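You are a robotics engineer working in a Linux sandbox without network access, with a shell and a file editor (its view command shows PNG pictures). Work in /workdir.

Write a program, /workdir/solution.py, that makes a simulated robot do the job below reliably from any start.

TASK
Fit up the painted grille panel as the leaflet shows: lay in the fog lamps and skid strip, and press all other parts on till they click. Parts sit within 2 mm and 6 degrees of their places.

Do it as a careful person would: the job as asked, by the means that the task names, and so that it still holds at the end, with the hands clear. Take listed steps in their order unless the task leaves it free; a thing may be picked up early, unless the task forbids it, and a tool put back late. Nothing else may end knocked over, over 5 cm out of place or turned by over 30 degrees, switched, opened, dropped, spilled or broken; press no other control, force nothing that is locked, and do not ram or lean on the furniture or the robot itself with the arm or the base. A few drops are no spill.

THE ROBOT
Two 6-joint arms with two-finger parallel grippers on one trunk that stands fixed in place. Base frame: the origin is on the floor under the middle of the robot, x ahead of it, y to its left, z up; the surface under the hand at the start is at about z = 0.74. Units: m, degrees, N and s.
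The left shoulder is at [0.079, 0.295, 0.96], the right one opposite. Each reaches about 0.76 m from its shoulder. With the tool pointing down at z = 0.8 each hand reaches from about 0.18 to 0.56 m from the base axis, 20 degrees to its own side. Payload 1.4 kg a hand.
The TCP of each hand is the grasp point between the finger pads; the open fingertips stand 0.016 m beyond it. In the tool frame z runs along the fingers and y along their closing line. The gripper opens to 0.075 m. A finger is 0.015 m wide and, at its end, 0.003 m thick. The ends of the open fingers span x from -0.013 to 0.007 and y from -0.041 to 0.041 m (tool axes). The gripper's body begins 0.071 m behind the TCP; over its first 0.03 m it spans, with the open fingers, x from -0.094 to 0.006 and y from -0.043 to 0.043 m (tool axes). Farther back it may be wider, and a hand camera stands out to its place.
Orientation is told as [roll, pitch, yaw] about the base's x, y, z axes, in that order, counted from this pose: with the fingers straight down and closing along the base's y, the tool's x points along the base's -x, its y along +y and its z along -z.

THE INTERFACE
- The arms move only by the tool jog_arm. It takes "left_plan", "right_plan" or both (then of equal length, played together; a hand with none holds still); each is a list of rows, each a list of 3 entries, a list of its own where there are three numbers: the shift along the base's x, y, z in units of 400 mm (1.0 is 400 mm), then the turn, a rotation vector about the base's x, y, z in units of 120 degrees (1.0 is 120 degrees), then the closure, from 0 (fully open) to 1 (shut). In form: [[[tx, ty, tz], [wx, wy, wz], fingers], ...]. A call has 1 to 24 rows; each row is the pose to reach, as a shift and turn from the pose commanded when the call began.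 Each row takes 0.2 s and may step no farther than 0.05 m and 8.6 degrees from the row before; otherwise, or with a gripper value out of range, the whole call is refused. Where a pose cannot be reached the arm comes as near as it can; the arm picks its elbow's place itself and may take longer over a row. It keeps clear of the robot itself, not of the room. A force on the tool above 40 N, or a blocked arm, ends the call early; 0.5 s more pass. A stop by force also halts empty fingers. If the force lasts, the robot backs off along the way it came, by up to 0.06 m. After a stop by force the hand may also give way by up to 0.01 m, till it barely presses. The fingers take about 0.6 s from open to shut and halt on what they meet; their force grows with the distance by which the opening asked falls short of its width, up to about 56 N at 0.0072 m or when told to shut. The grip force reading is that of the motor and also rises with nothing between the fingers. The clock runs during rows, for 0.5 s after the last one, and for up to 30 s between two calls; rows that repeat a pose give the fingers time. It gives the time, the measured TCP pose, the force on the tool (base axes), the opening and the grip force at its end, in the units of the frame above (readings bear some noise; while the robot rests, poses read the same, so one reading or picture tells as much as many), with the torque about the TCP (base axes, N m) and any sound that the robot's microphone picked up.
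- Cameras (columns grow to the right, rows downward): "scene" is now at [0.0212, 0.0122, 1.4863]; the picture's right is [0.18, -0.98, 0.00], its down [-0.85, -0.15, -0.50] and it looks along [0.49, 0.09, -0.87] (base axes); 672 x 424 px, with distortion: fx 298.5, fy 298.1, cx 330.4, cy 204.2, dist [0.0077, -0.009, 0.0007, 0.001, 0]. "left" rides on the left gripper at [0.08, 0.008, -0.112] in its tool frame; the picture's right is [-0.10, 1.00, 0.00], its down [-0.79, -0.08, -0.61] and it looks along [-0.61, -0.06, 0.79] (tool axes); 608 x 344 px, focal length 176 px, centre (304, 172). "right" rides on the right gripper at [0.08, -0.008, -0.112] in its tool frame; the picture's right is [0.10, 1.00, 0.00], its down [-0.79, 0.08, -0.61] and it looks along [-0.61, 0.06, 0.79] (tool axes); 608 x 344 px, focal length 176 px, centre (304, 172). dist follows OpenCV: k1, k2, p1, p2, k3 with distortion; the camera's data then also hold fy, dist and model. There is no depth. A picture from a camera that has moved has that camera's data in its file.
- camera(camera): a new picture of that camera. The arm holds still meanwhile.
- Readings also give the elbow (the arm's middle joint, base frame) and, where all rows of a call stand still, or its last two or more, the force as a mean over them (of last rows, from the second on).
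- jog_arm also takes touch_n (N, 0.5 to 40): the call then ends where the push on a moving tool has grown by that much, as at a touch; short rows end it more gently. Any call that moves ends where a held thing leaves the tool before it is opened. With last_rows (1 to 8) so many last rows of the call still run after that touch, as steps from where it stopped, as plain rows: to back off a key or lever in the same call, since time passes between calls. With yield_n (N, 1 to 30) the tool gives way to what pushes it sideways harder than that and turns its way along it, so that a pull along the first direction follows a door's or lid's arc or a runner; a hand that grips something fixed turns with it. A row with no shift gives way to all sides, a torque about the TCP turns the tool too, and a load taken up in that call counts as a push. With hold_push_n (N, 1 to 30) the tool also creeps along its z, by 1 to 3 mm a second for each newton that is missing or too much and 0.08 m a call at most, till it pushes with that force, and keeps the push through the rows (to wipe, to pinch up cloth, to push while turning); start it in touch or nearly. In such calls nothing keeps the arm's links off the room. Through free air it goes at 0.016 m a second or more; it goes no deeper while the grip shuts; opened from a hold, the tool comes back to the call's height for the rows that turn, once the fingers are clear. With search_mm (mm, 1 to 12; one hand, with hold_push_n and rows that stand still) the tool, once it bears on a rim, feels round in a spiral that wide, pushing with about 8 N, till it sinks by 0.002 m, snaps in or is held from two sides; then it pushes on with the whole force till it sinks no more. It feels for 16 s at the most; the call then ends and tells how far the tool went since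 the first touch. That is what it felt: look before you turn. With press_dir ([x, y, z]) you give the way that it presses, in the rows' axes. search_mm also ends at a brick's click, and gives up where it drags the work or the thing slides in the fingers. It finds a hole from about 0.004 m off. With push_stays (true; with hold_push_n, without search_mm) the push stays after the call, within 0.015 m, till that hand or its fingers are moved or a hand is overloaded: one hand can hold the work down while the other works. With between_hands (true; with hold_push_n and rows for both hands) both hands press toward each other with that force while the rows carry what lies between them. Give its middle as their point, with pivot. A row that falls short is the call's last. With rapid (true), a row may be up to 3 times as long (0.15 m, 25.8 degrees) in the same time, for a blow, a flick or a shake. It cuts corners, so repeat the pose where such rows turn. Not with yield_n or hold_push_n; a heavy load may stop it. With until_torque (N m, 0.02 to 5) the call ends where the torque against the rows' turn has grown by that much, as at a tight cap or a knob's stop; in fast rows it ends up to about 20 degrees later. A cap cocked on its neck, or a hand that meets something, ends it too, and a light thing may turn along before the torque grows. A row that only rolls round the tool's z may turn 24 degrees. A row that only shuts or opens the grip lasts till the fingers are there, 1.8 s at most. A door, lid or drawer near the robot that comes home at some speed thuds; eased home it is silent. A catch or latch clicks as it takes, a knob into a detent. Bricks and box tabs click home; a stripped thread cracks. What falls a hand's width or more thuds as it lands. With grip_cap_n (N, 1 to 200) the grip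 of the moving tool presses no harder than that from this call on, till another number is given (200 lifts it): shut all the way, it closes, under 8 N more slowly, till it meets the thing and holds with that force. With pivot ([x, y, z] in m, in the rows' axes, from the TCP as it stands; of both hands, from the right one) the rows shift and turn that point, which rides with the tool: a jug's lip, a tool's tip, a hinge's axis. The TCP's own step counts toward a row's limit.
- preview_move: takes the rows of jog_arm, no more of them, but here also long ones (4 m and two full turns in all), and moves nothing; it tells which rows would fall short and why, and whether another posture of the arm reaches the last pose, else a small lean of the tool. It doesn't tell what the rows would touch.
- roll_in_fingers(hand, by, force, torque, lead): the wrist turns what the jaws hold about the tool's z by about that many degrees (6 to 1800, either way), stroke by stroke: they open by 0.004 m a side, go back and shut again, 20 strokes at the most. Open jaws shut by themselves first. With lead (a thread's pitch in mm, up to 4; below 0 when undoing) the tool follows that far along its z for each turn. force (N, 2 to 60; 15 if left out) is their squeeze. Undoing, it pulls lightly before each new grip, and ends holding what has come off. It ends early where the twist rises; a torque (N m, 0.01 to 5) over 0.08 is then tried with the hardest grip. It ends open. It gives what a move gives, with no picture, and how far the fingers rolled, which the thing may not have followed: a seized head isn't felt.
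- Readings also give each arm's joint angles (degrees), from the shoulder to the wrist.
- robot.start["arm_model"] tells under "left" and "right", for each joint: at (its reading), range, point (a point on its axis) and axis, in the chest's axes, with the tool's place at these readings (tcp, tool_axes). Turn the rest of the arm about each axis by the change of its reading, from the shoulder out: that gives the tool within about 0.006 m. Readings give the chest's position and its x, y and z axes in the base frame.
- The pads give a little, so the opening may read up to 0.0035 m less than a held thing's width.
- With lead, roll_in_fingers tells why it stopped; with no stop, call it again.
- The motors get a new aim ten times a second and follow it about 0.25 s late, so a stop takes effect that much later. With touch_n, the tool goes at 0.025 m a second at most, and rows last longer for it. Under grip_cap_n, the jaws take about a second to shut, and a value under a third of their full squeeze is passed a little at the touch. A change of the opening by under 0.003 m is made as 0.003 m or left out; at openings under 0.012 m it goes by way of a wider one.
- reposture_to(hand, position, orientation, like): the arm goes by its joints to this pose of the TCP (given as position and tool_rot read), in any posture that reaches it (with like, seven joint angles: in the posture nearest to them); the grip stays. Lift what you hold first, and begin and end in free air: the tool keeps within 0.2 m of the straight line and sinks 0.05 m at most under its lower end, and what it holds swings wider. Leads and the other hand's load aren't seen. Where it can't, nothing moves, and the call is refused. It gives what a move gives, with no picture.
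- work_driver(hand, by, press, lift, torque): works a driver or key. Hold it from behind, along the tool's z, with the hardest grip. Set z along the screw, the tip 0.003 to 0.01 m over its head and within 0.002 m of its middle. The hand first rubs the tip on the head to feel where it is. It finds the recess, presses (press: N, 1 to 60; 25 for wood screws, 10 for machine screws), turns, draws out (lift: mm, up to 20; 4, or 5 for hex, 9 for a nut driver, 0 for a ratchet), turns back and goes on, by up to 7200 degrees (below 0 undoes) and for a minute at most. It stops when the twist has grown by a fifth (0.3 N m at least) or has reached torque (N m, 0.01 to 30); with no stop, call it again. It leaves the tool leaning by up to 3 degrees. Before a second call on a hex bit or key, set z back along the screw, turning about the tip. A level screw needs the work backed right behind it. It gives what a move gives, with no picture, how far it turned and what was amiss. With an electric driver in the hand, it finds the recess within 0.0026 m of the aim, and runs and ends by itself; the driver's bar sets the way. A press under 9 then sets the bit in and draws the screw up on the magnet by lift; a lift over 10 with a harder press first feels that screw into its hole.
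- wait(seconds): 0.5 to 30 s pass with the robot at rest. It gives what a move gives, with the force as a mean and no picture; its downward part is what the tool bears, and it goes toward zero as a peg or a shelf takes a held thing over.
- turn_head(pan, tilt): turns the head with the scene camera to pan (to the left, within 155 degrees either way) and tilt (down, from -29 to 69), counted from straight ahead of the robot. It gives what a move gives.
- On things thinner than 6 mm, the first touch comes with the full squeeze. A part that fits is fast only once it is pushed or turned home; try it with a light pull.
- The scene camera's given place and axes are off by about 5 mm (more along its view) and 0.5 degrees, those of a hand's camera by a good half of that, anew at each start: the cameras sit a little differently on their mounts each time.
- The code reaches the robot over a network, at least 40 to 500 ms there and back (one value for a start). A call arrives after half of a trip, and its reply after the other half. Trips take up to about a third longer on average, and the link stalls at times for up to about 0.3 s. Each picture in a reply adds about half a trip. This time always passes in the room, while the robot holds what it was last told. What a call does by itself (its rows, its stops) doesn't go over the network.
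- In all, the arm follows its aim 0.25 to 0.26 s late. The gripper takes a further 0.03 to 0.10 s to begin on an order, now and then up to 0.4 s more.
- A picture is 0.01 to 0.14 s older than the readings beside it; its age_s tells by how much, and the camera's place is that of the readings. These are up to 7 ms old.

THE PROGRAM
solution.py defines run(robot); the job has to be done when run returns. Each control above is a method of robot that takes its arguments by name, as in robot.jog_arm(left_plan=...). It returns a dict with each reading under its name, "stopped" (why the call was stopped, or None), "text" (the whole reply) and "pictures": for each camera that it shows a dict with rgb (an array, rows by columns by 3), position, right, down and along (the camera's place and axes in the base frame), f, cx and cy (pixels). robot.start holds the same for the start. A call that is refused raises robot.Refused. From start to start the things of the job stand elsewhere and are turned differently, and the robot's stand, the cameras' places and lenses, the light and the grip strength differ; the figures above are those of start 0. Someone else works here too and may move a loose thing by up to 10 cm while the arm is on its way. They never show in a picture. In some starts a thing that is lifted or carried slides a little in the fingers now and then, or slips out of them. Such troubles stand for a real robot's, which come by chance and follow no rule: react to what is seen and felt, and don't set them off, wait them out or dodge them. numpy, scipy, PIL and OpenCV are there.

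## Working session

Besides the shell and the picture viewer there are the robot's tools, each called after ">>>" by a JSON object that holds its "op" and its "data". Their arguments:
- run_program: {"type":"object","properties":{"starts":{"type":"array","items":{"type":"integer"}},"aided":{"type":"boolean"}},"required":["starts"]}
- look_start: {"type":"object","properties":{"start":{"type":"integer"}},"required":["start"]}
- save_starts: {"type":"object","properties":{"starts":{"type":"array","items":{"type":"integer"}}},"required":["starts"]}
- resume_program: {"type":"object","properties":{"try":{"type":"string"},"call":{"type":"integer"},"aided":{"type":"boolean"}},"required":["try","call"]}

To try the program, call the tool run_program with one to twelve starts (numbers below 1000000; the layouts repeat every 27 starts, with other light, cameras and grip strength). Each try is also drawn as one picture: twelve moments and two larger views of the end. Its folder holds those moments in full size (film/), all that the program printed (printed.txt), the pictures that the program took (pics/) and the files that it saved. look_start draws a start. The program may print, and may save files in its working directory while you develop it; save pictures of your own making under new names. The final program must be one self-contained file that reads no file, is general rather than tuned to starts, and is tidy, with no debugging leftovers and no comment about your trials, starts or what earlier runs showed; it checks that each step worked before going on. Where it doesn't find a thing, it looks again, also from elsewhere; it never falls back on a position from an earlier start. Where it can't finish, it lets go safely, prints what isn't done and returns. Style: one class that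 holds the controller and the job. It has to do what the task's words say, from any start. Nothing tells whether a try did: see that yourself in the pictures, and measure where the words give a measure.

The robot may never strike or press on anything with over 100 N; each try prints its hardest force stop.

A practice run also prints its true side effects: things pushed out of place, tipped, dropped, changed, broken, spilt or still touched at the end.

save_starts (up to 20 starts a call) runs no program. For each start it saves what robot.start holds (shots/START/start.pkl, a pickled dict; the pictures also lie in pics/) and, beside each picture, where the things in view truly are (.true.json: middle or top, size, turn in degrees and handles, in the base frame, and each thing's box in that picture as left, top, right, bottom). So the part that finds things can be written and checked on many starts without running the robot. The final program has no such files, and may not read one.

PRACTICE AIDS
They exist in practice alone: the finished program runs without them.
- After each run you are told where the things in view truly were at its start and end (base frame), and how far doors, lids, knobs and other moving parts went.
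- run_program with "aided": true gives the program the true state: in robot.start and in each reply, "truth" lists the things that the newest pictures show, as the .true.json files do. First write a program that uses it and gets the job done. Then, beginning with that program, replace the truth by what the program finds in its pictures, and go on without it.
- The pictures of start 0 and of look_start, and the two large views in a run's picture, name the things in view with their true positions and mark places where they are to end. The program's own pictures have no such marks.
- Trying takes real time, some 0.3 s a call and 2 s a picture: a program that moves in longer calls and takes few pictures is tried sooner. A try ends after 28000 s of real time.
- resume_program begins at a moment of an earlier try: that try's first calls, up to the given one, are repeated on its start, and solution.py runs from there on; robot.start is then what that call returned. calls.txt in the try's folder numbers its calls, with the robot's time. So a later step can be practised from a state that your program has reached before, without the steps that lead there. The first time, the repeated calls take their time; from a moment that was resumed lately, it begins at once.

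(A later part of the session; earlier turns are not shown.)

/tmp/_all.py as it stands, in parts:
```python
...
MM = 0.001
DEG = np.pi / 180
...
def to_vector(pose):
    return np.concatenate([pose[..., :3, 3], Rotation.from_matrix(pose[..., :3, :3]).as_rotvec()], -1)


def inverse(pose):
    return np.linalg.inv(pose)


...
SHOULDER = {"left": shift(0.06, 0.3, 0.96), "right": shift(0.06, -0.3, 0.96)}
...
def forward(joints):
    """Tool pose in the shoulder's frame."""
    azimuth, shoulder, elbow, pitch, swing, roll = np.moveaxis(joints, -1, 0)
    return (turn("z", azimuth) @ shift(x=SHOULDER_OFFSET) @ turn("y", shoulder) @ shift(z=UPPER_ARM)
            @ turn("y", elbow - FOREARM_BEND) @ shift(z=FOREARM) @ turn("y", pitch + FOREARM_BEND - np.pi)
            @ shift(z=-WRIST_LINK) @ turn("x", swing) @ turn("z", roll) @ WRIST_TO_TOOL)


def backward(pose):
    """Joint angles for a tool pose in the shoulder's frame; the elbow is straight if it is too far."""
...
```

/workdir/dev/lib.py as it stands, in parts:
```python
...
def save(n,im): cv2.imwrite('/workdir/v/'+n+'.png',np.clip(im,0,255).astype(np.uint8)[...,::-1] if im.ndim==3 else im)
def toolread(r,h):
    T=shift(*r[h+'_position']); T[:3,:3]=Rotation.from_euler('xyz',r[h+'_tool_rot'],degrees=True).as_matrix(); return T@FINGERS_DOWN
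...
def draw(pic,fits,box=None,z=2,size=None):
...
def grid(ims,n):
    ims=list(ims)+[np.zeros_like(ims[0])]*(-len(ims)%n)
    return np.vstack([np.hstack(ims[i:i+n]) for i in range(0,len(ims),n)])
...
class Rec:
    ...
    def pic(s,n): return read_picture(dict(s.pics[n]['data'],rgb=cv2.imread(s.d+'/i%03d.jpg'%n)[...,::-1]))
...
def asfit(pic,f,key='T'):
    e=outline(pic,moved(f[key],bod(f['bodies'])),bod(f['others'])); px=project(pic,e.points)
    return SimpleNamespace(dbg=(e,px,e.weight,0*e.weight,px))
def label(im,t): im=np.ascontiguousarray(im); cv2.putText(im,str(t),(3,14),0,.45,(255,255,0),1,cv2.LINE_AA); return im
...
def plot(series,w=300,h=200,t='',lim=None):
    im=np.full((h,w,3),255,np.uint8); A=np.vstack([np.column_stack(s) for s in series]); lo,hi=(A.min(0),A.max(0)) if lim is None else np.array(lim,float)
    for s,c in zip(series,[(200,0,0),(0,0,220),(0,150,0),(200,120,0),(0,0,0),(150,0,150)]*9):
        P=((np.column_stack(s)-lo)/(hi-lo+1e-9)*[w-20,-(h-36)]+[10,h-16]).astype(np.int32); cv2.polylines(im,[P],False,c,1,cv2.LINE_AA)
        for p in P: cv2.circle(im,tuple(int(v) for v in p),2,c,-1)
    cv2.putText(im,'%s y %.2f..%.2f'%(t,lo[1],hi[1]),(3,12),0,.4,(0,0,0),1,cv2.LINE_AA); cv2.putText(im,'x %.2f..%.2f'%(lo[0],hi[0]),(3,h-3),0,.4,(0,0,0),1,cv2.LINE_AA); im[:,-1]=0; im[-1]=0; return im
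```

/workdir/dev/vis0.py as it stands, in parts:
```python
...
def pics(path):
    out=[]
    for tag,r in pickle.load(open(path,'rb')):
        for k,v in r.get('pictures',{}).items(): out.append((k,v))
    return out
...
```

View /workdir/v/a.png

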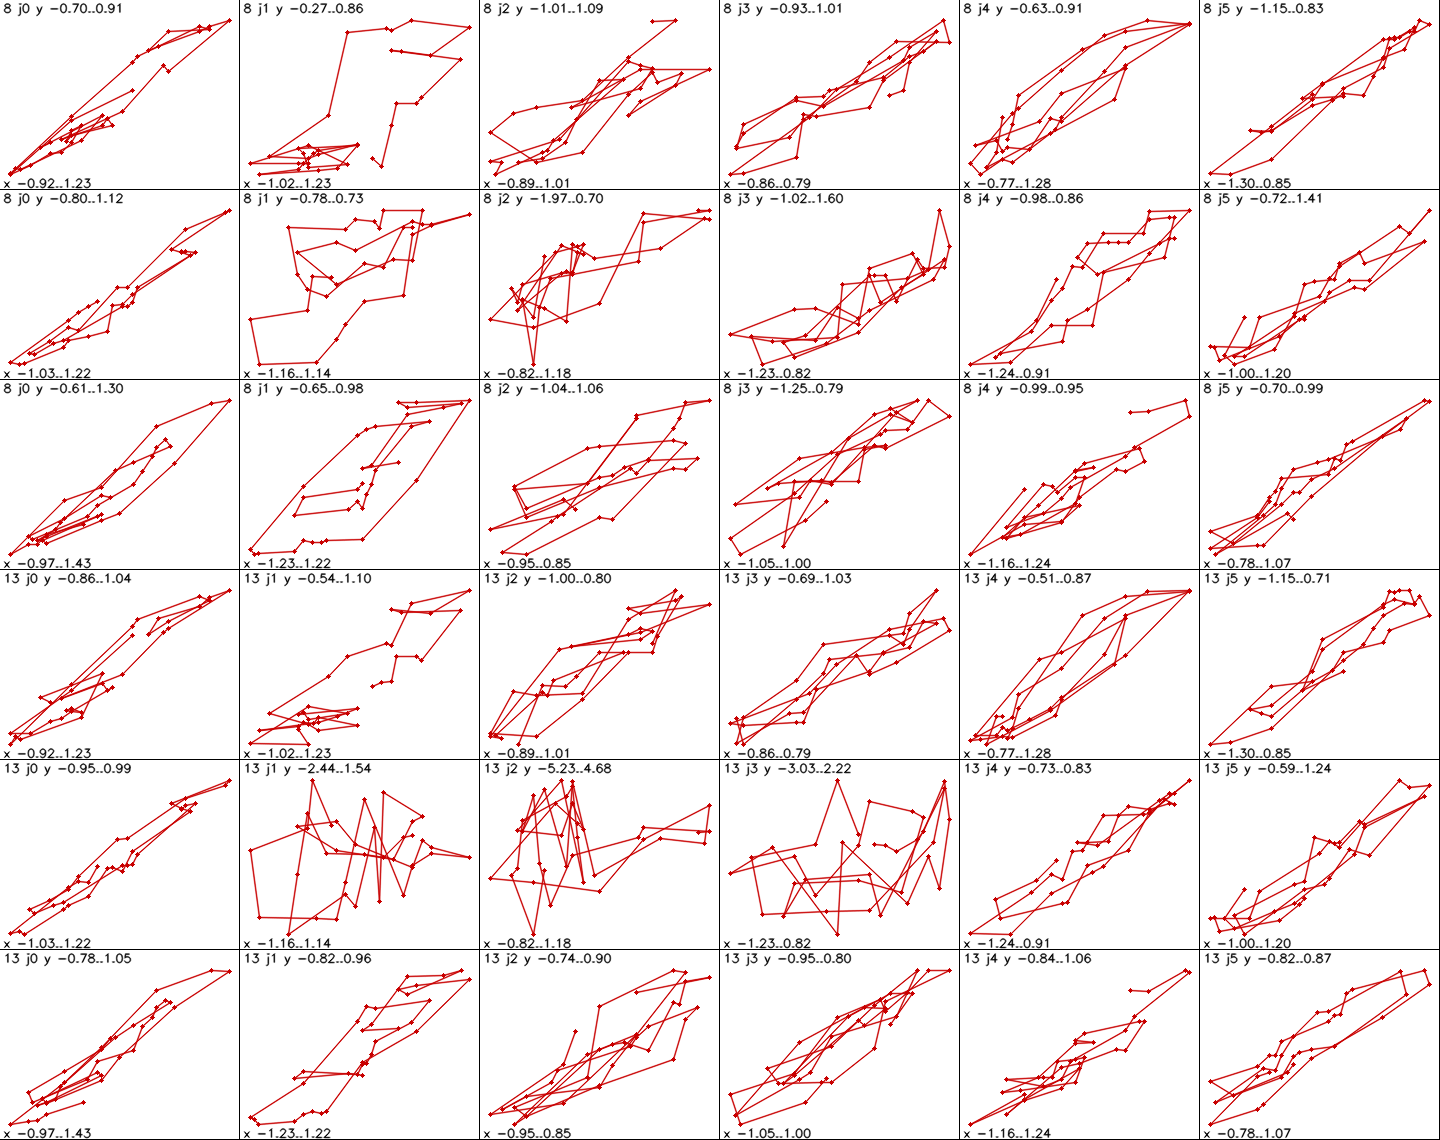

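```bash
cd /workdir && cat > /tmp/t.py <<'EOF'
import sys; sys.path.insert(0,'/workdir/dev')
from lib import *
U=np.array([MM,MM,MM,DEG,DEG,DEG])
ims=[]
def Q(d): a=np.array(d['q']); return np.array([a[0],a[1],a[3],a[4],a[5]-90,a[6]])
for st in (8,13):
    D=pickle.load(open(f'/workdir/runs/011_start{st}/D.pkl','rb'))
    for tag in ('walk0','walk-90','walk40'):
        L=[d for d in D if d['tag']==tag]; h=L[0]['h']; S=inverse(SHOULDER[h])
        c=np.array([backward(S@d['cmd']) for d in L])/DEG; q=np.array([backward(S@d['reading']) for d in L])/DEG; r=np.array([Q(d) for d in L])
        sg=np.sign([np.corrcoef(q[:,k],r[:,k])[0,1] for k in range(6)]); sg[:4]=1; r=r*sg
        R=np.array([toolread({h+'_position':d['pos'],h+'_tool_rot':d['rot']},h) for d in L]); P=np.array([d['reading'] for d in L]); Fk=SHOULDER[h]@forward(r*DEG); T=np.array([d['true'] for d in L])
        sd=lambda A,B:(to_vector(inverse(A)@B)/U).std(0)
        print(st,tag,sg,r.mean(0).round(),'\n  read-pic',sd(R,P),'read-fk',sd(R,Fk),(to_vector(inverse(R)@Fk)/U).mean(0),'\n  true-pic',sd(T,P),'true-fk',sd(T,Fk))
        ims+=[plot([(c[:,k]-c[:,k].mean(),r[:,k]-c[:,k].mean())],240,150,'%d j%d'%(st,k)) for k in range(6)]
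save('a',grid(ims,6))
EOF
rm -f v/*.png; python3 /tmp/t.py
```

```text
8 walk0 [1. 1. 1. 1. 1. 1.] [14. 38. 93. 50. -2. 13.] 
  read-pic [0.31 0.31 0.35 0.04 0.06 0.06] read-fk [2.52 5.99 1.64 0.43 0.25 1.01] [ -4.86 176.5   -4.17   0.76  -0.64 -28.43] 
  true-pic [0.34 0.74 0.1  0.04 0.05 0.13] true-fk [2.53 5.99 1.57 0.41 0.27 0.99]
8 walk-90 [1. 1. 1. 1. 1. 1.] [ 29.  61.  48.  61. -19. -61.] 
  read-pic [0.43 0.25 0.37 0.05 0.04 0.05] read-fk [9.22 5.13 8.13 0.83 0.72 1.02] [ 472.93    5.39 -188.91  -21.56   -0.65  -54.02] 
  true-pic [0.98 0.59 0.32 0.05 0.03 0.12] true-fk [9.09 5.08 8.07 0.83 0.71 1.  ]
8 walk40 [ 1.  1.  1.  1. -1. -1.] [31. 34. 97. 34.  2. 11.] 
  read-pic [0.23 0.49 0.23 0.04 0.05 0.06] read-fk [0.28 0.2  0.2  0.04 0.05 0.04] [-0.06 -0.02 -0.09  0.   -0.01 -0.01] 
  true-pic [0.32 0.91 0.36 0.05 0.03 0.13] true-fk [0.39 0.96 0.45 0.07 0.06 0.14]
13 walk0 [1. 1. 1. 1. 1. 1.] [21. 43. 84. 51.  0. 20.] 
  read-pic [0.25 0.35 0.21 0.04 0.05 0.05] read-fk [4.03 7.58 2.75 0.57 0.42 1.16] [ -8.27 286.26  -3.51  -1.92  -0.56 -41.65] 
  true-pic [0.39 0.85 0.23 0.06 0.04 0.13] true-fk [4.03 7.4  2.78 0.54 0.42 1.16]
13 walk-90 [1. 1. 1. 1. 1. 1.] [ 35.  74.  21.  69. -16. -54.] 
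  read-pic [0.66 0.56 0.72 0.1  0.07 0.07] read-fk [ 8.68  6.12 10.06  0.96  0.88  0.97] [ 603.04   10.07 -246.76  -26.69    4.14  -65.06] 
  true-pic [1.18 1.02 0.41 0.1  0.04 0.12] true-fk [8.34 6.09 9.47 0.93 0.84 0.96]
13 walk40 [ 1.  1.  1.  1. -1. -1.] [22. 36. 95. 42.  5. 18.] 
  read-pic [0.29 0.26 0.19 0.04 0.07 0.06] read-fk [0.26 0.26 0.24 0.04 0.06 0.04] [ 0.02 -0.02 -0.05 -0.01  0.    0.  ] 
  true-pic [0.24 0.85 0.17 0.05 0.03 0.14] true-fk [0.36 0.91 0.21 0.07 0.08 0.14]
```

View /workdir/v/a.png

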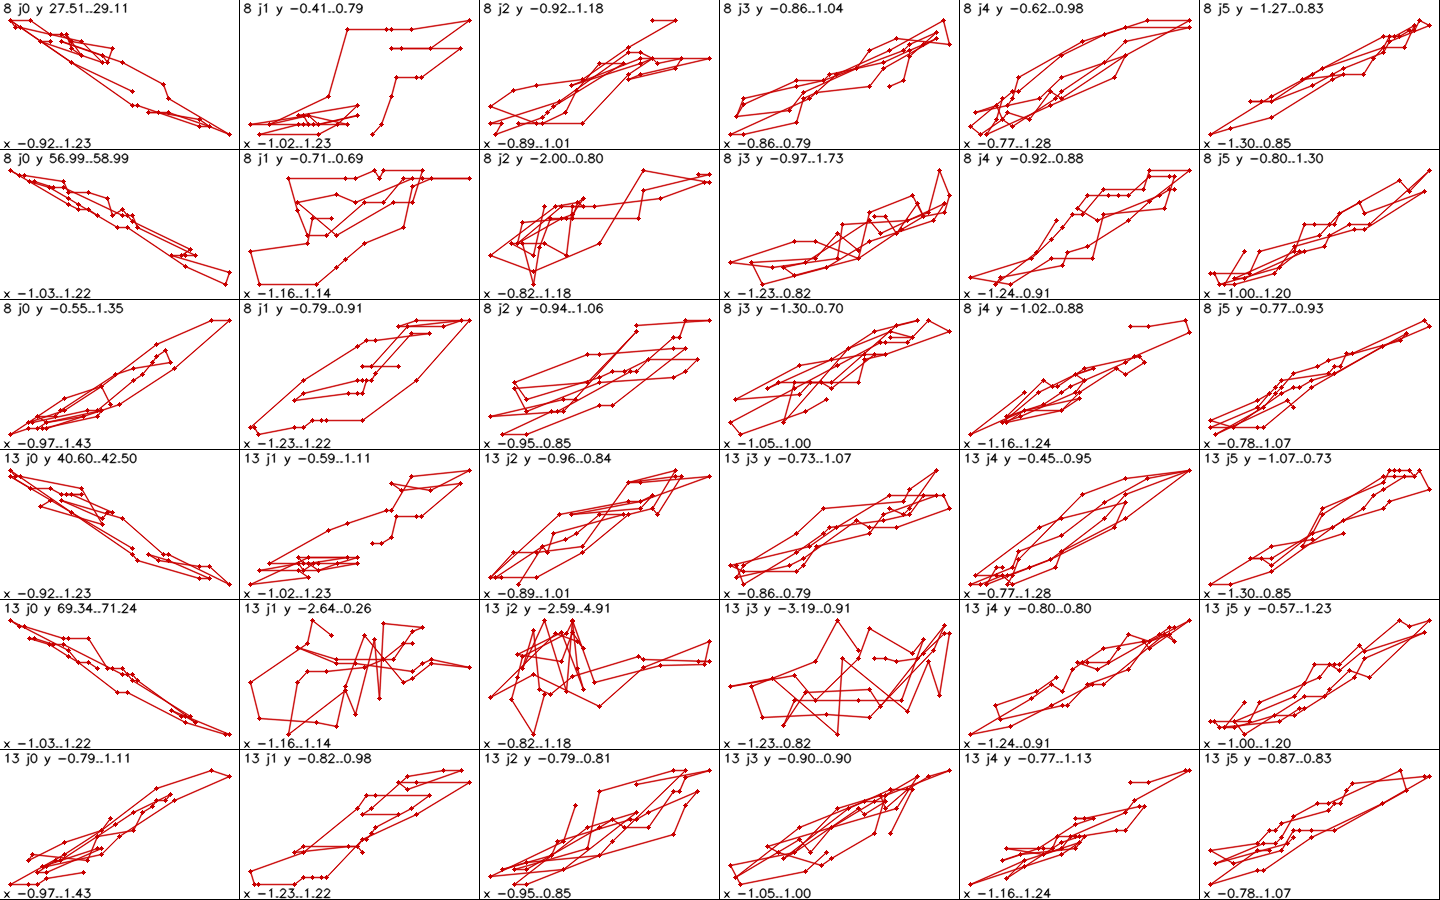

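```bash
cd /workdir && cat > /tmp/t.py <<'EOF'
import sys; sys.path.insert(0,'/workdir/dev')
from lib import *
U=np.array([MM,MM,MM,DEG,DEG,DEG])
def diff(A,B): return np.concatenate([(A-B)[...,:3,3],to_vector(A@inverse(B))[...,3:]],-1)
def jac(q): return diff(forward(q+1e-6*np.eye(6)),forward(q)).T/1e-6
ims=[]
for st in (8,13):
    D=pickle.load(open(f'/workdir/runs/011_start{st}/D.pkl','rb'))
    for tag,h in (('walk0','left'),('press','left'),('press','right')):
        L=[d for d in D if d['tag']==tag and d['h']==h]; S=inverse(SHOULDER[h])
        R=np.array([toolread({h+'_position':d['pos'],h+'_tool_rot':d['rot']},h) for d in L]); C=np.array([d['cmd'] for d in L])
        c=backward(S@C); q=backward(S@R); tau=np.array([-jac(a).T@np.r_[d['F'],d['M']] for a,d in zip(q,L)])
        ims+=[plot([((c-q)[:,k]/DEG,tau[:,k])],240,160,'%d j%d'%(st,k)) for k in range(6)]
        if tag=='press' and (st,h) in((8,'left'),(13,'right')):
            for d,r in zip(L,R): print(diff(d['cmd'],C[0])[2]*1e3//1,np.round(diff(r,R[0])/U,1),np.round(diff(d['true'],L[0]['true'])/U,1),d['F'],d['M'])
        if tag=='walk0':
            P=np.array([d['reading'] for d in L]); print('read-pic 1row',(diff(R,P)/U)[:24].std(0),'3rows',(diff(R,P)/U)[24:].std(0))
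    L=[d for d in D if d['tag'] in('move',)]
    for h in('left','right'):
        E=np.array([diff(toolread({h+'_position':d['pos'],h+'_tool_rot':d['rot']},h),d['cmd'])/U for d in L if d['h']==h]); print(E[:,:3].T.round(1))
save('a',grid(ims,6))
EOF
rm -f v/*.png; python3 /tmp/t.py
```

```text
read-pic 1row [0.36 0.37 0.4  0.05 0.07 0.07] 3rows [0.22 0.08 0.15 0.02 0.03 0.03]
0.0 [ 0.  0.  0. -0. -0. -0.] [ 0.  0.  0. -0.  0.  0.] [0.9, 0.2, -0.3] [0.03, 0.0, 0.01]
-4.0 [ 0.6 -0.2 -1.7 -0.1 -0.3 -0. ] [ 0.7 -0.2 -1.4 -0.1 -0.2 -0. ] [0.6, 0.3, 0.5] [0.02, -0.03, 0.03]
-7.0 [ 0.1  0.  -4.8 -0.1 -0.3 -0. ] [ 0.2 -0.1 -4.6 -0.1 -0.3 -0. ] [0.1, 0.6, 0.7] [0.04, -0.01, -0.01]
-10.0 [-0.6 -0.2 -7.9 -0.  -0.1 -0.1] [-0.6 -0.  -7.7  0.  -0.1 -0. ] [-0.7, 1.3, 1.0] [0.05, -0.01, -0.04]
-13.0 [  0.3   0.3 -10.6  -0.   -0.2   0. ] [  0.3  -0.3 -10.4  -0.1  -0.2  -0. ] [0.2, 0.3, 0.7] [0.03, 0.01, 0.0]
-18.0 [ -0.7   0.4 -16.2  -0.   -0.1  -0. ] [ -0.7   0.  -16.1  -0.   -0.1  -0. ] [0.3, 0.0, 1.4] [-0.02, -0.01, -0.02]
-23.0 [ -0.4   0.3 -20.4  -0.   -0.2   0. ] [ -0.3  -0.1 -20.2  -0.   -0.1  -0. ] [0.4, -0.2, -0.4] [0.04, 0.04, -0.03]
-28.0 [  0.4   0.7 -25.8  -0.   -0.2   0. ] [  0.3  -0.2 -25.5  -0.   -0.1  -0. ] [-0.8, 0.3, 1.5] [0.03, 0.05, -0.02]
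-36.0 [  0.7   0.6 -28.2  -0.   -0.2   0. ] [  0.5  -0.3 -27.6  -0.   -0.1  -0. ] [-0.7, 1.2, 7.0] [0.0, 0.0, 0.0]
-28.0 [  0.5   0.4 -27.8  -0.   -0.2   0. ] [  0.5  -0.3 -27.6  -0.   -0.1  -0. ] [1.1, -0.1, 2.3] [0.02, 0.0, -0.01]
-18.0 [ -3.8   1.4 -22.1   0.2   0.7   0. ] [ -3.8   0.9 -22.3   0.2   0.7  -0. ] [0.5, 0.4, 0.0] [0.01, -0.03, 0.0]
-10.0 [ -2.7   1.1 -13.5   0.1   0.5   0. ] [ -2.7   0.6 -13.5   0.1   0.5  -0. ] [0.2, 0.2, -0.8] [0.02, 0.0, 0.03]
-4.0 [-2.6  1.  -8.2  0.1  0.5 -0.1] [-2.5  0.5 -8.3  0.1  0.5 -0. ] [0.7, -1.1, -0.5] [0.01, 0.05, -0.04]
3.0 [-2.9  1.2 -1.1  0.1  0.5  0. ] [-3.   0.6 -1.2  0.1  0.5 -0. ] [0.2, -1.2, -0.6] [0.0, 0.03, 0.02]
[[-0.2 -0.9 -0.4 -0.4  0.6 -2.5  1.4 -0.1 -0.3  3.3  0.9 -2.4 -2.2  1.6  5.3  3.5]
 [ 0.4 -1.3  1.   1.1  2.1  2.2 -2.1  0.9  0.9 -0.1  0.5  3.3  1.8  2.6  0.1  1.4]
 [ 0.3 -0.4 -1.  -1.  -1.7 -1.8  2.  -2.4  1.3 -1.6 -1.7  2.2  2.3  1.2 -2.   0.2]]
[[ 1.3  4.1 -1.1 -1.1 -0.4 -0.2  0.9 -0.  -0.1  2.8  1.9  2.   1.8]
 [ 1.8 -2.1  1.6  1.6  1.  -3.5 -1.3 -0.3  1.8  1.4  1.7 -0.5  1.6]
 [-0.6 -1.3 -0.4 -0.4 -0.3 -1.2 -2.8 -3.4  1.7  0.6 -3.2  4.9  3. ]]
read-pic 1row [0.28 0.42 0.23 0.04 0.06 0.06] 3rows [0.13 0.08 0.18 0.03 0.03 0.03]
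0.0 [0. 0. 0. 0. 0. 0.] [ 0.  0.  0. -0.  0. -0.] [-0.5, -1.2, 0.6] [0.0, 0.03, -0.01]
-4.0 [-0.1  0.1 -3.1 -0.2  0.2  0.2] [-0.1  0.3 -3.2 -0.2  0.1  0.1] [-0.9, -0.9, 0.3] [0.02, -0.01, -0.01]
-7.0 [ 0.2  0.2 -5.4 -0.3  0.3  0.2] [-0.1  0.7 -5.9 -0.2  0.2  0.2] [0.9, -0.2, 1.0] [0.02, 0.02, 0.0]
-10.0 [ 0.3  1.  -8.2 -0.3  0.3  0.3] [ 0.3  1.2 -8.3 -0.2  0.2  0.2] [-0.5, -1.0, -0.1] [0.0, 0.01, -0.03]
-13.0 [  1.5   1.9 -10.7  -0.1   0.2   0.3] [  1.4   2.2 -10.9  -0.2   0.1   0.4] [-0.1, 0.4, -0.1] [0.0, 0.0, -0.01]
-18.0 [  1.7   1.8 -14.8  -0.1   0.2   0.3] [  1.5   2.2 -15.   -0.1   0.1   0.3] [0.0, 0.9, 0.1] [-0.02, 0.01, -0.02]
-23.0 [  0.8   1.5 -18.4  -0.2   0.1   0.3] [  0.7   1.9 -18.3  -0.1   0.1   0.4] [0.3, 0.1, 5.1] [-0.03, 0.01, 0.0]
-28.0 [  0.7   1.7 -18.6  -0.2   0.1   0.4] [  0.8   1.9 -18.3  -0.1   0.1   0.4] [-1.1, -0.5, 5.1] [0.02, -0.04, 0.02]
-36.0 [  0.8   1.6 -18.8  -0.2   0.1   0.3] [  0.8   1.9 -18.4  -0.1   0.    0.4] [-1.3, -0.1, 7.4] [-0.02, 0.02, 0.05]
-28.0 [  0.7   1.7 -18.6  -0.2   0.1   0.4] [  0.8   1.9 -18.4  -0.1   0.    0.4] [0.1, -1.0, 6.2] [-0.06, 0.03, 0.0]
-18.0 [  0.8   1.4 -18.2  -0.2   0.1   0.3] [  0.8   1.9 -18.3  -0.1   0.    0.4] [0.0, -0.2, 1.9] [-0.02, -0.01, -0.05]
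-10.0 [ -2.9   0.  -14.4  -0.4   0.8   0.3] [ -2.9   0.4 -15.1  -0.5   0.8   0.4] [0.5, 0.0, -0.4] [0.0, 0.01, 0.01]
-4.0 [-2.9  0.9 -8.8 -0.5  0.9  0.4] [-2.8  0.7 -9.3 -0.5  0.8  0.4] [0.7, 0.2, -0.5] [0.02, -0.02, -0.02]
3.0 [-2.3  0.6 -3.4 -0.5  0.9  0.4] [-2.6  0.8 -3.9 -0.5  0.9  0.4] [-0.1, 0.2, -0.4] [0.0, -0.02, 0.0]
[[ 2.1  1.4  0.6  0.5 -0.5 -4.2  0.1 -0.3 -0.2  0.2  1.  -0.1  0.3  1.   1.3  1.2]
 [ 1.3  2.1 -1.  -0.8 -0.5  2.3 -1.7  0.1 -0.9  0.1  1.6 -0.2  1.   0.2  0.4  0.7]
 [-1.8 -1.7  3.   2.8  2.8 -3.5  0.3 -2.3  1.6 -1.1 -0.3  1.5  2.5  1.8 -1.6 -0.2]]
[[ 1.   2.3 -0.8 -0.8 -0.7 -2.2  0.2  0.5  0.4  2.8  2.3  0.4 -1.4]
 [ 0.5  0.2  1.9  1.9  1.6 -2.8  1.7  0.7  0.6 -1.4 -2.4 -0.5  0.2]
 [-2.  -2.3  0.8  0.8  0.5 -2.3  2.7 -1.7  0.5 -1.8 -1.1  3.1  1. ]]
```

View /workdir/v/a.png

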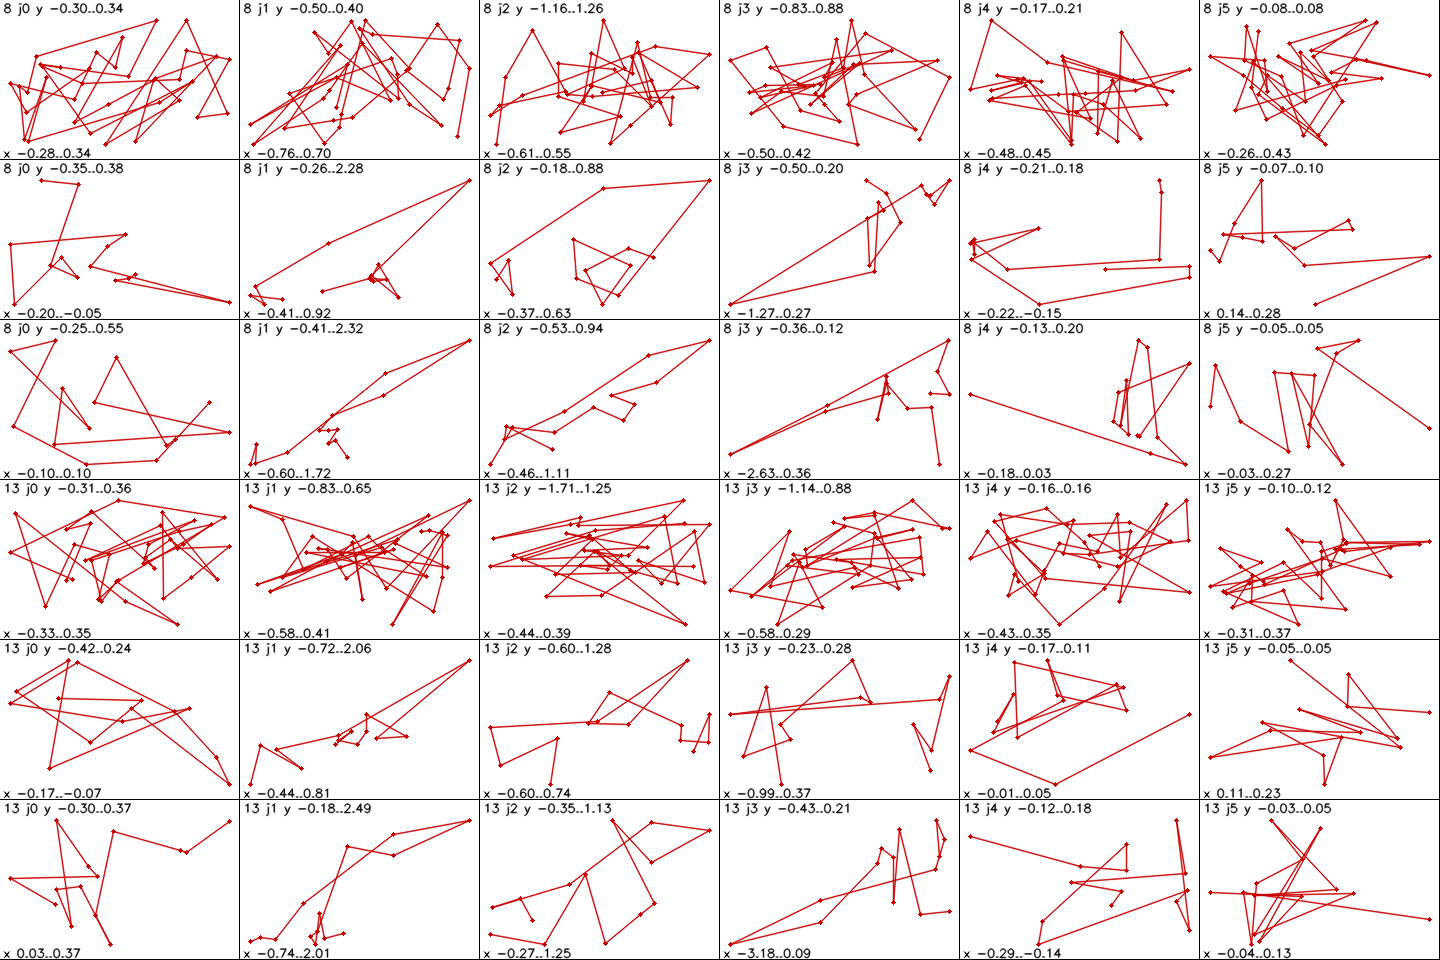

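```bash
cd /workdir && grep -o "jog_arm {'hold[^w]*w " runs/009_start13/log.txt | sed "s/jog_arm {'hold_push_n'://" | head -24 | tr '\n' ';'; grep -o "jog_arm {'hold.*" runs/009_start13/log.txt | sed -n '2p;4p' | cut -c1-600; cat > /tmp/t.py <<'EOF'
import sys; sys.path.insert(0,'/workdir/dev')
from lib import *
for st in (8,13):
    D=pickle.load(open(f'/workdir/runs/011_start{st}/D.pkl','rb'))
    for tag,h in (('press','left'),('press','right')):
        L=[d for d in D if d['tag']==tag and d['h']==h]
        print(st,h,[(round((d['pos'][2]-d['cmd'][2,3])*1e3,1).item(),d['F'][2]) for d in L[5:12]])
EOF
python3 /tmp/t.py; grep -v ' fit ' runs/011_start13/log.txt | head -8 | cut -c1-300
```

```text
 2} F [-0.7, -0.7, 1.1] w ; 3} F [0.5, 0.2, 1.5] w ; 10, 'search_mm': 3} F [0.3, -0.3, -1.1] w ; 10} F [-7.0, 5.1, 7.2] w ; 18} F [-8.0, 6.9, 12.9] w ; 28} F [-13.5, 11.1, 24.6] w ; 2} F [2.0, 2.3, 8.7] w ; 2} F [-0.1, 1.5, 3.9] w ; 2} F [-0.8, -0.5, 2.3] w ; 3} F [1.2, -1.2, 4.1] w ; 10} F [-0.1, 1.0, 8.8] w ; 18} F [1.4, -0.7, 15.0] w ; 28} F [-3.5, 1.0, 25.3] w ; 2} F [0.0, 0.3, 10.0] w ; 2} F [-0.7, 0.1, 3.0] w ; 2} F [-0.2, 0.9, 0.1] w ; 3} F [0.3, 1.1, 2.3] w ; 10, 'search_mm': 3} F [0.5, 0.1, 11.0] w ; 10} F [-2.1, -0.4, 9.5] w ; 18} F [-3.2, -1.7, 16.7] w ; 28} F [-4.8, -3.8, 24.9] w ; 2} F [0.0, 0.3, 8.3] w ; 2} F [-3.5, 0.9, 2.6] w ; 3} F [-1.1, -1.3, 2.1] w ;jog_arm {'hold_push_n': 3} F [0.5, 0.2, 1.5] w 0.0111  left joints allow a turn about the tool's z of: [30.0, 0.0]
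jog_arm {'hold_push_n': 10} F [-7.0, 5.1, 7.2] w 0.0111  left joints allow a turn about the tool's z of: [30.0, 0.0]
8 left [(2.3, 1.4), (3.1, -0.4), (2.7, 1.5), (8.3, 7.0), (0.7, 2.3), (-3.6, 0.0), (-3.0, -0.8)]
8 right [(3.1, 0.9), (3.3, 1.9), (8.0, 3.2), (15.3, 6.8), (7.9, 4.5), (-1.0, -0.6), (-5.1, -1.1)]
13 left [(2.1, 1.6), (3.2, 0.7), (2.9, 0.5), (8.1, 5.0), (0.6, 0.7), (-4.2, -0.2), (-3.0, -0.8)]
13 right [(4.0, 0.1), (5.4, 5.1), (10.2, 5.1), (18.0, 7.4), (10.2, 6.2), (0.6, 1.9), (-3.6, -0.4)]
   5   17.1     turn_head {'pan': 0, 'tilt': 60} F [0.2, 0.3, -0.1] w 0.075  
  64  110.1     wait {'seconds': 3} F [0.8, -0.9, 0.9] w 0.075  
  90  130.1     wait {'seconds': 3} F [0.1, -0.9, 0.5] w 0.075  
 116  154.9     wait {'seconds': 3} F [0.2, -1.5, -0.4] w 0.075  
 172  205.7     wait {'seconds': 3} F [0.4, -0.7, 1.2] w 0.075  
 198  226.7     wait {'seconds': 3} F [0.4, -0.2, 0.1] w 0.075  
 224  252.2     wait {'seconds': 3} F [0.8, -0.9, -0.7] w 0.075  
 255  288.6     wait {'seconds': 3} F [1.1, 0.2, 1.2] w 0.0  
```

```bash
cd /workdir
cat > /tmp/t.py <<'EOF'
import sys; sys.path.insert(0,'/workdir/dev')
from lib import *
from scipy.optimize import least_squares
ims=[];A=[]
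for st in (8,13):
    D=pickle.load(open(f'/workdir/runs/011_start{st}/D.pkl','rb'))
    for tag in ('walk0','walk40'):
        L=[d for d in D if d['tag']==tag]; S=inverse(SHOULDER[L[0]['h']])
        c=np.array([backward(S@d['cmd']) for d in L])/DEG; q=np.array([backward(S@d['reading']) for d in L])/DEG
        A.append((np.diff(q,axis=0),(c-q)[:-1],(c-q)[1:]))
    for h in('left','right'):
        L=[d for d in D if d['h']==h and d['tag'] in('move',)]; S=inverse(SHOULDER[h])
        c=np.array([backward(S@d['cmd']) for d in L])/DEG; q=np.array([backward(S@toolread({h+'_position':d['pos'],h+'_tool_rot':d['rot']},h)) for d in L])/DEG
        print(st,h,np.median(abs(c-q),0),(c-q).mean(0))
for k in range(6):
    e,l0,l1=(np.concatenate([a[i][:,k] for a in A]) for i in range(3))
    f=lambda p:p[0]*np.sign(e)+(l0-p[0]*np.sign(e))*np.exp(-abs(e)/p[1])-l1
    r=least_squares(f,[.3,.1]); print(k,r.x,r.fun.std(),l1.std())
r=Rec('009_start8')
for n in range(40,62): print(n,[t['centre'] for t in r.pics[n]['truth'] if t['name']=='long chrome slat'],end=' ')
EOF
python3 /tmp/t.py
```

```text
8 left [0.21 0.26 0.32 0.24 0.19 0.13] [-0.02  0.02 -0.12  0.14  0.04  0.06]
8 right [0.23 0.34 0.66 0.35 0.14 0.35] [-0.15  0.01 -0.06  0.05  0.    0.25]
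13 left [0.1  0.28 0.26 0.29 0.17 0.24] [ 0.07 -0.09  0.16 -0.14 -0.   -0.06]
13 right [0.12 0.45 0.52 0.21 0.1  0.31] [-0.1   0.05 -0.15  0.12 -0.1   0.12]
0 [0.19 0.21] 0.11080722132818613 0.17945993914545164
1 [0.25 0.06] 0.2441531090576747 0.3134064087339131
2 [0.01 0.55] 0.23283166232676017 0.2802278957036026
3 [-0.01  0.55] 0.20697310934202423 0.22254043832662823
4 [0.2 0.1] 0.1529924255073248 0.2305585871317384
5 [0.12 0.1 ] 0.12384396093839413 0.17025924736768533
40 [[0.332, -0.073, 0.747]] 41 [[0.332, -0.073, 0.747]] 42 [[0.332, -0.073, 0.747]] 43 [[0.332, -0.073, 0.747]] 44 [[0.332, -0.073, 0.747]] 45 [[0.332, -0.073, 0.747]] 46 [[0.332, -0.073, 0.747]] 47 [[0.332, -0.073, 0.747]] 48 [[0.332, -0.073, 0.747]] 49 [[0.332, -0.073, 0.747]] 50 [[0.332, -0.073, 0.747]] 51 [[0.331, -0.072, 0.772]] 52 [[0.513, 0.095, 0.804]] 53 [[0.509, 0.097, 0.789]] 54 [[0.51, 0.096, 0.788]] 55 [[0.511, 0.098, 0.786]] 56 [[0.513, 0.097, 0.785]] 57 [[0.514, 0.097, 0.785]] 58 [[0.515, 0.097, 0.785]] 59 [[0.515, 0.097, 0.782]] 60 [[0.515, 0.097, 0.782]] 61 [[0.495, 0.097, 0.777]] 
```

```bash
cd /workdir && cat > /tmp/t.py <<'EOF'
import sys; sys.path.insert(0,'/workdir/dev')
from lib import *
ims=[]
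for nm,ns in (('009_start8',(47,48,53)),('009_start13',(45,50,58))):
    r=Rec(nm)
    for f in r.fits:
        if 'slat' in f['name'] and f['n'] in ns:
            p=r.pic(f['n']); a=asfit(p,f); a.dbg=[SimpleNamespace(weight=a.dbg[0].weight[::2])]+[x[::2] for x in a.dbg[1:]]; ims.append(label(draw(p,[a],(204,0,414,260),z=2.2),f['n']))
save('a',grid(ims,3))
EOF
rm -f v/*.png; python3 /tmp/t.py
```

```text
(no output)
```

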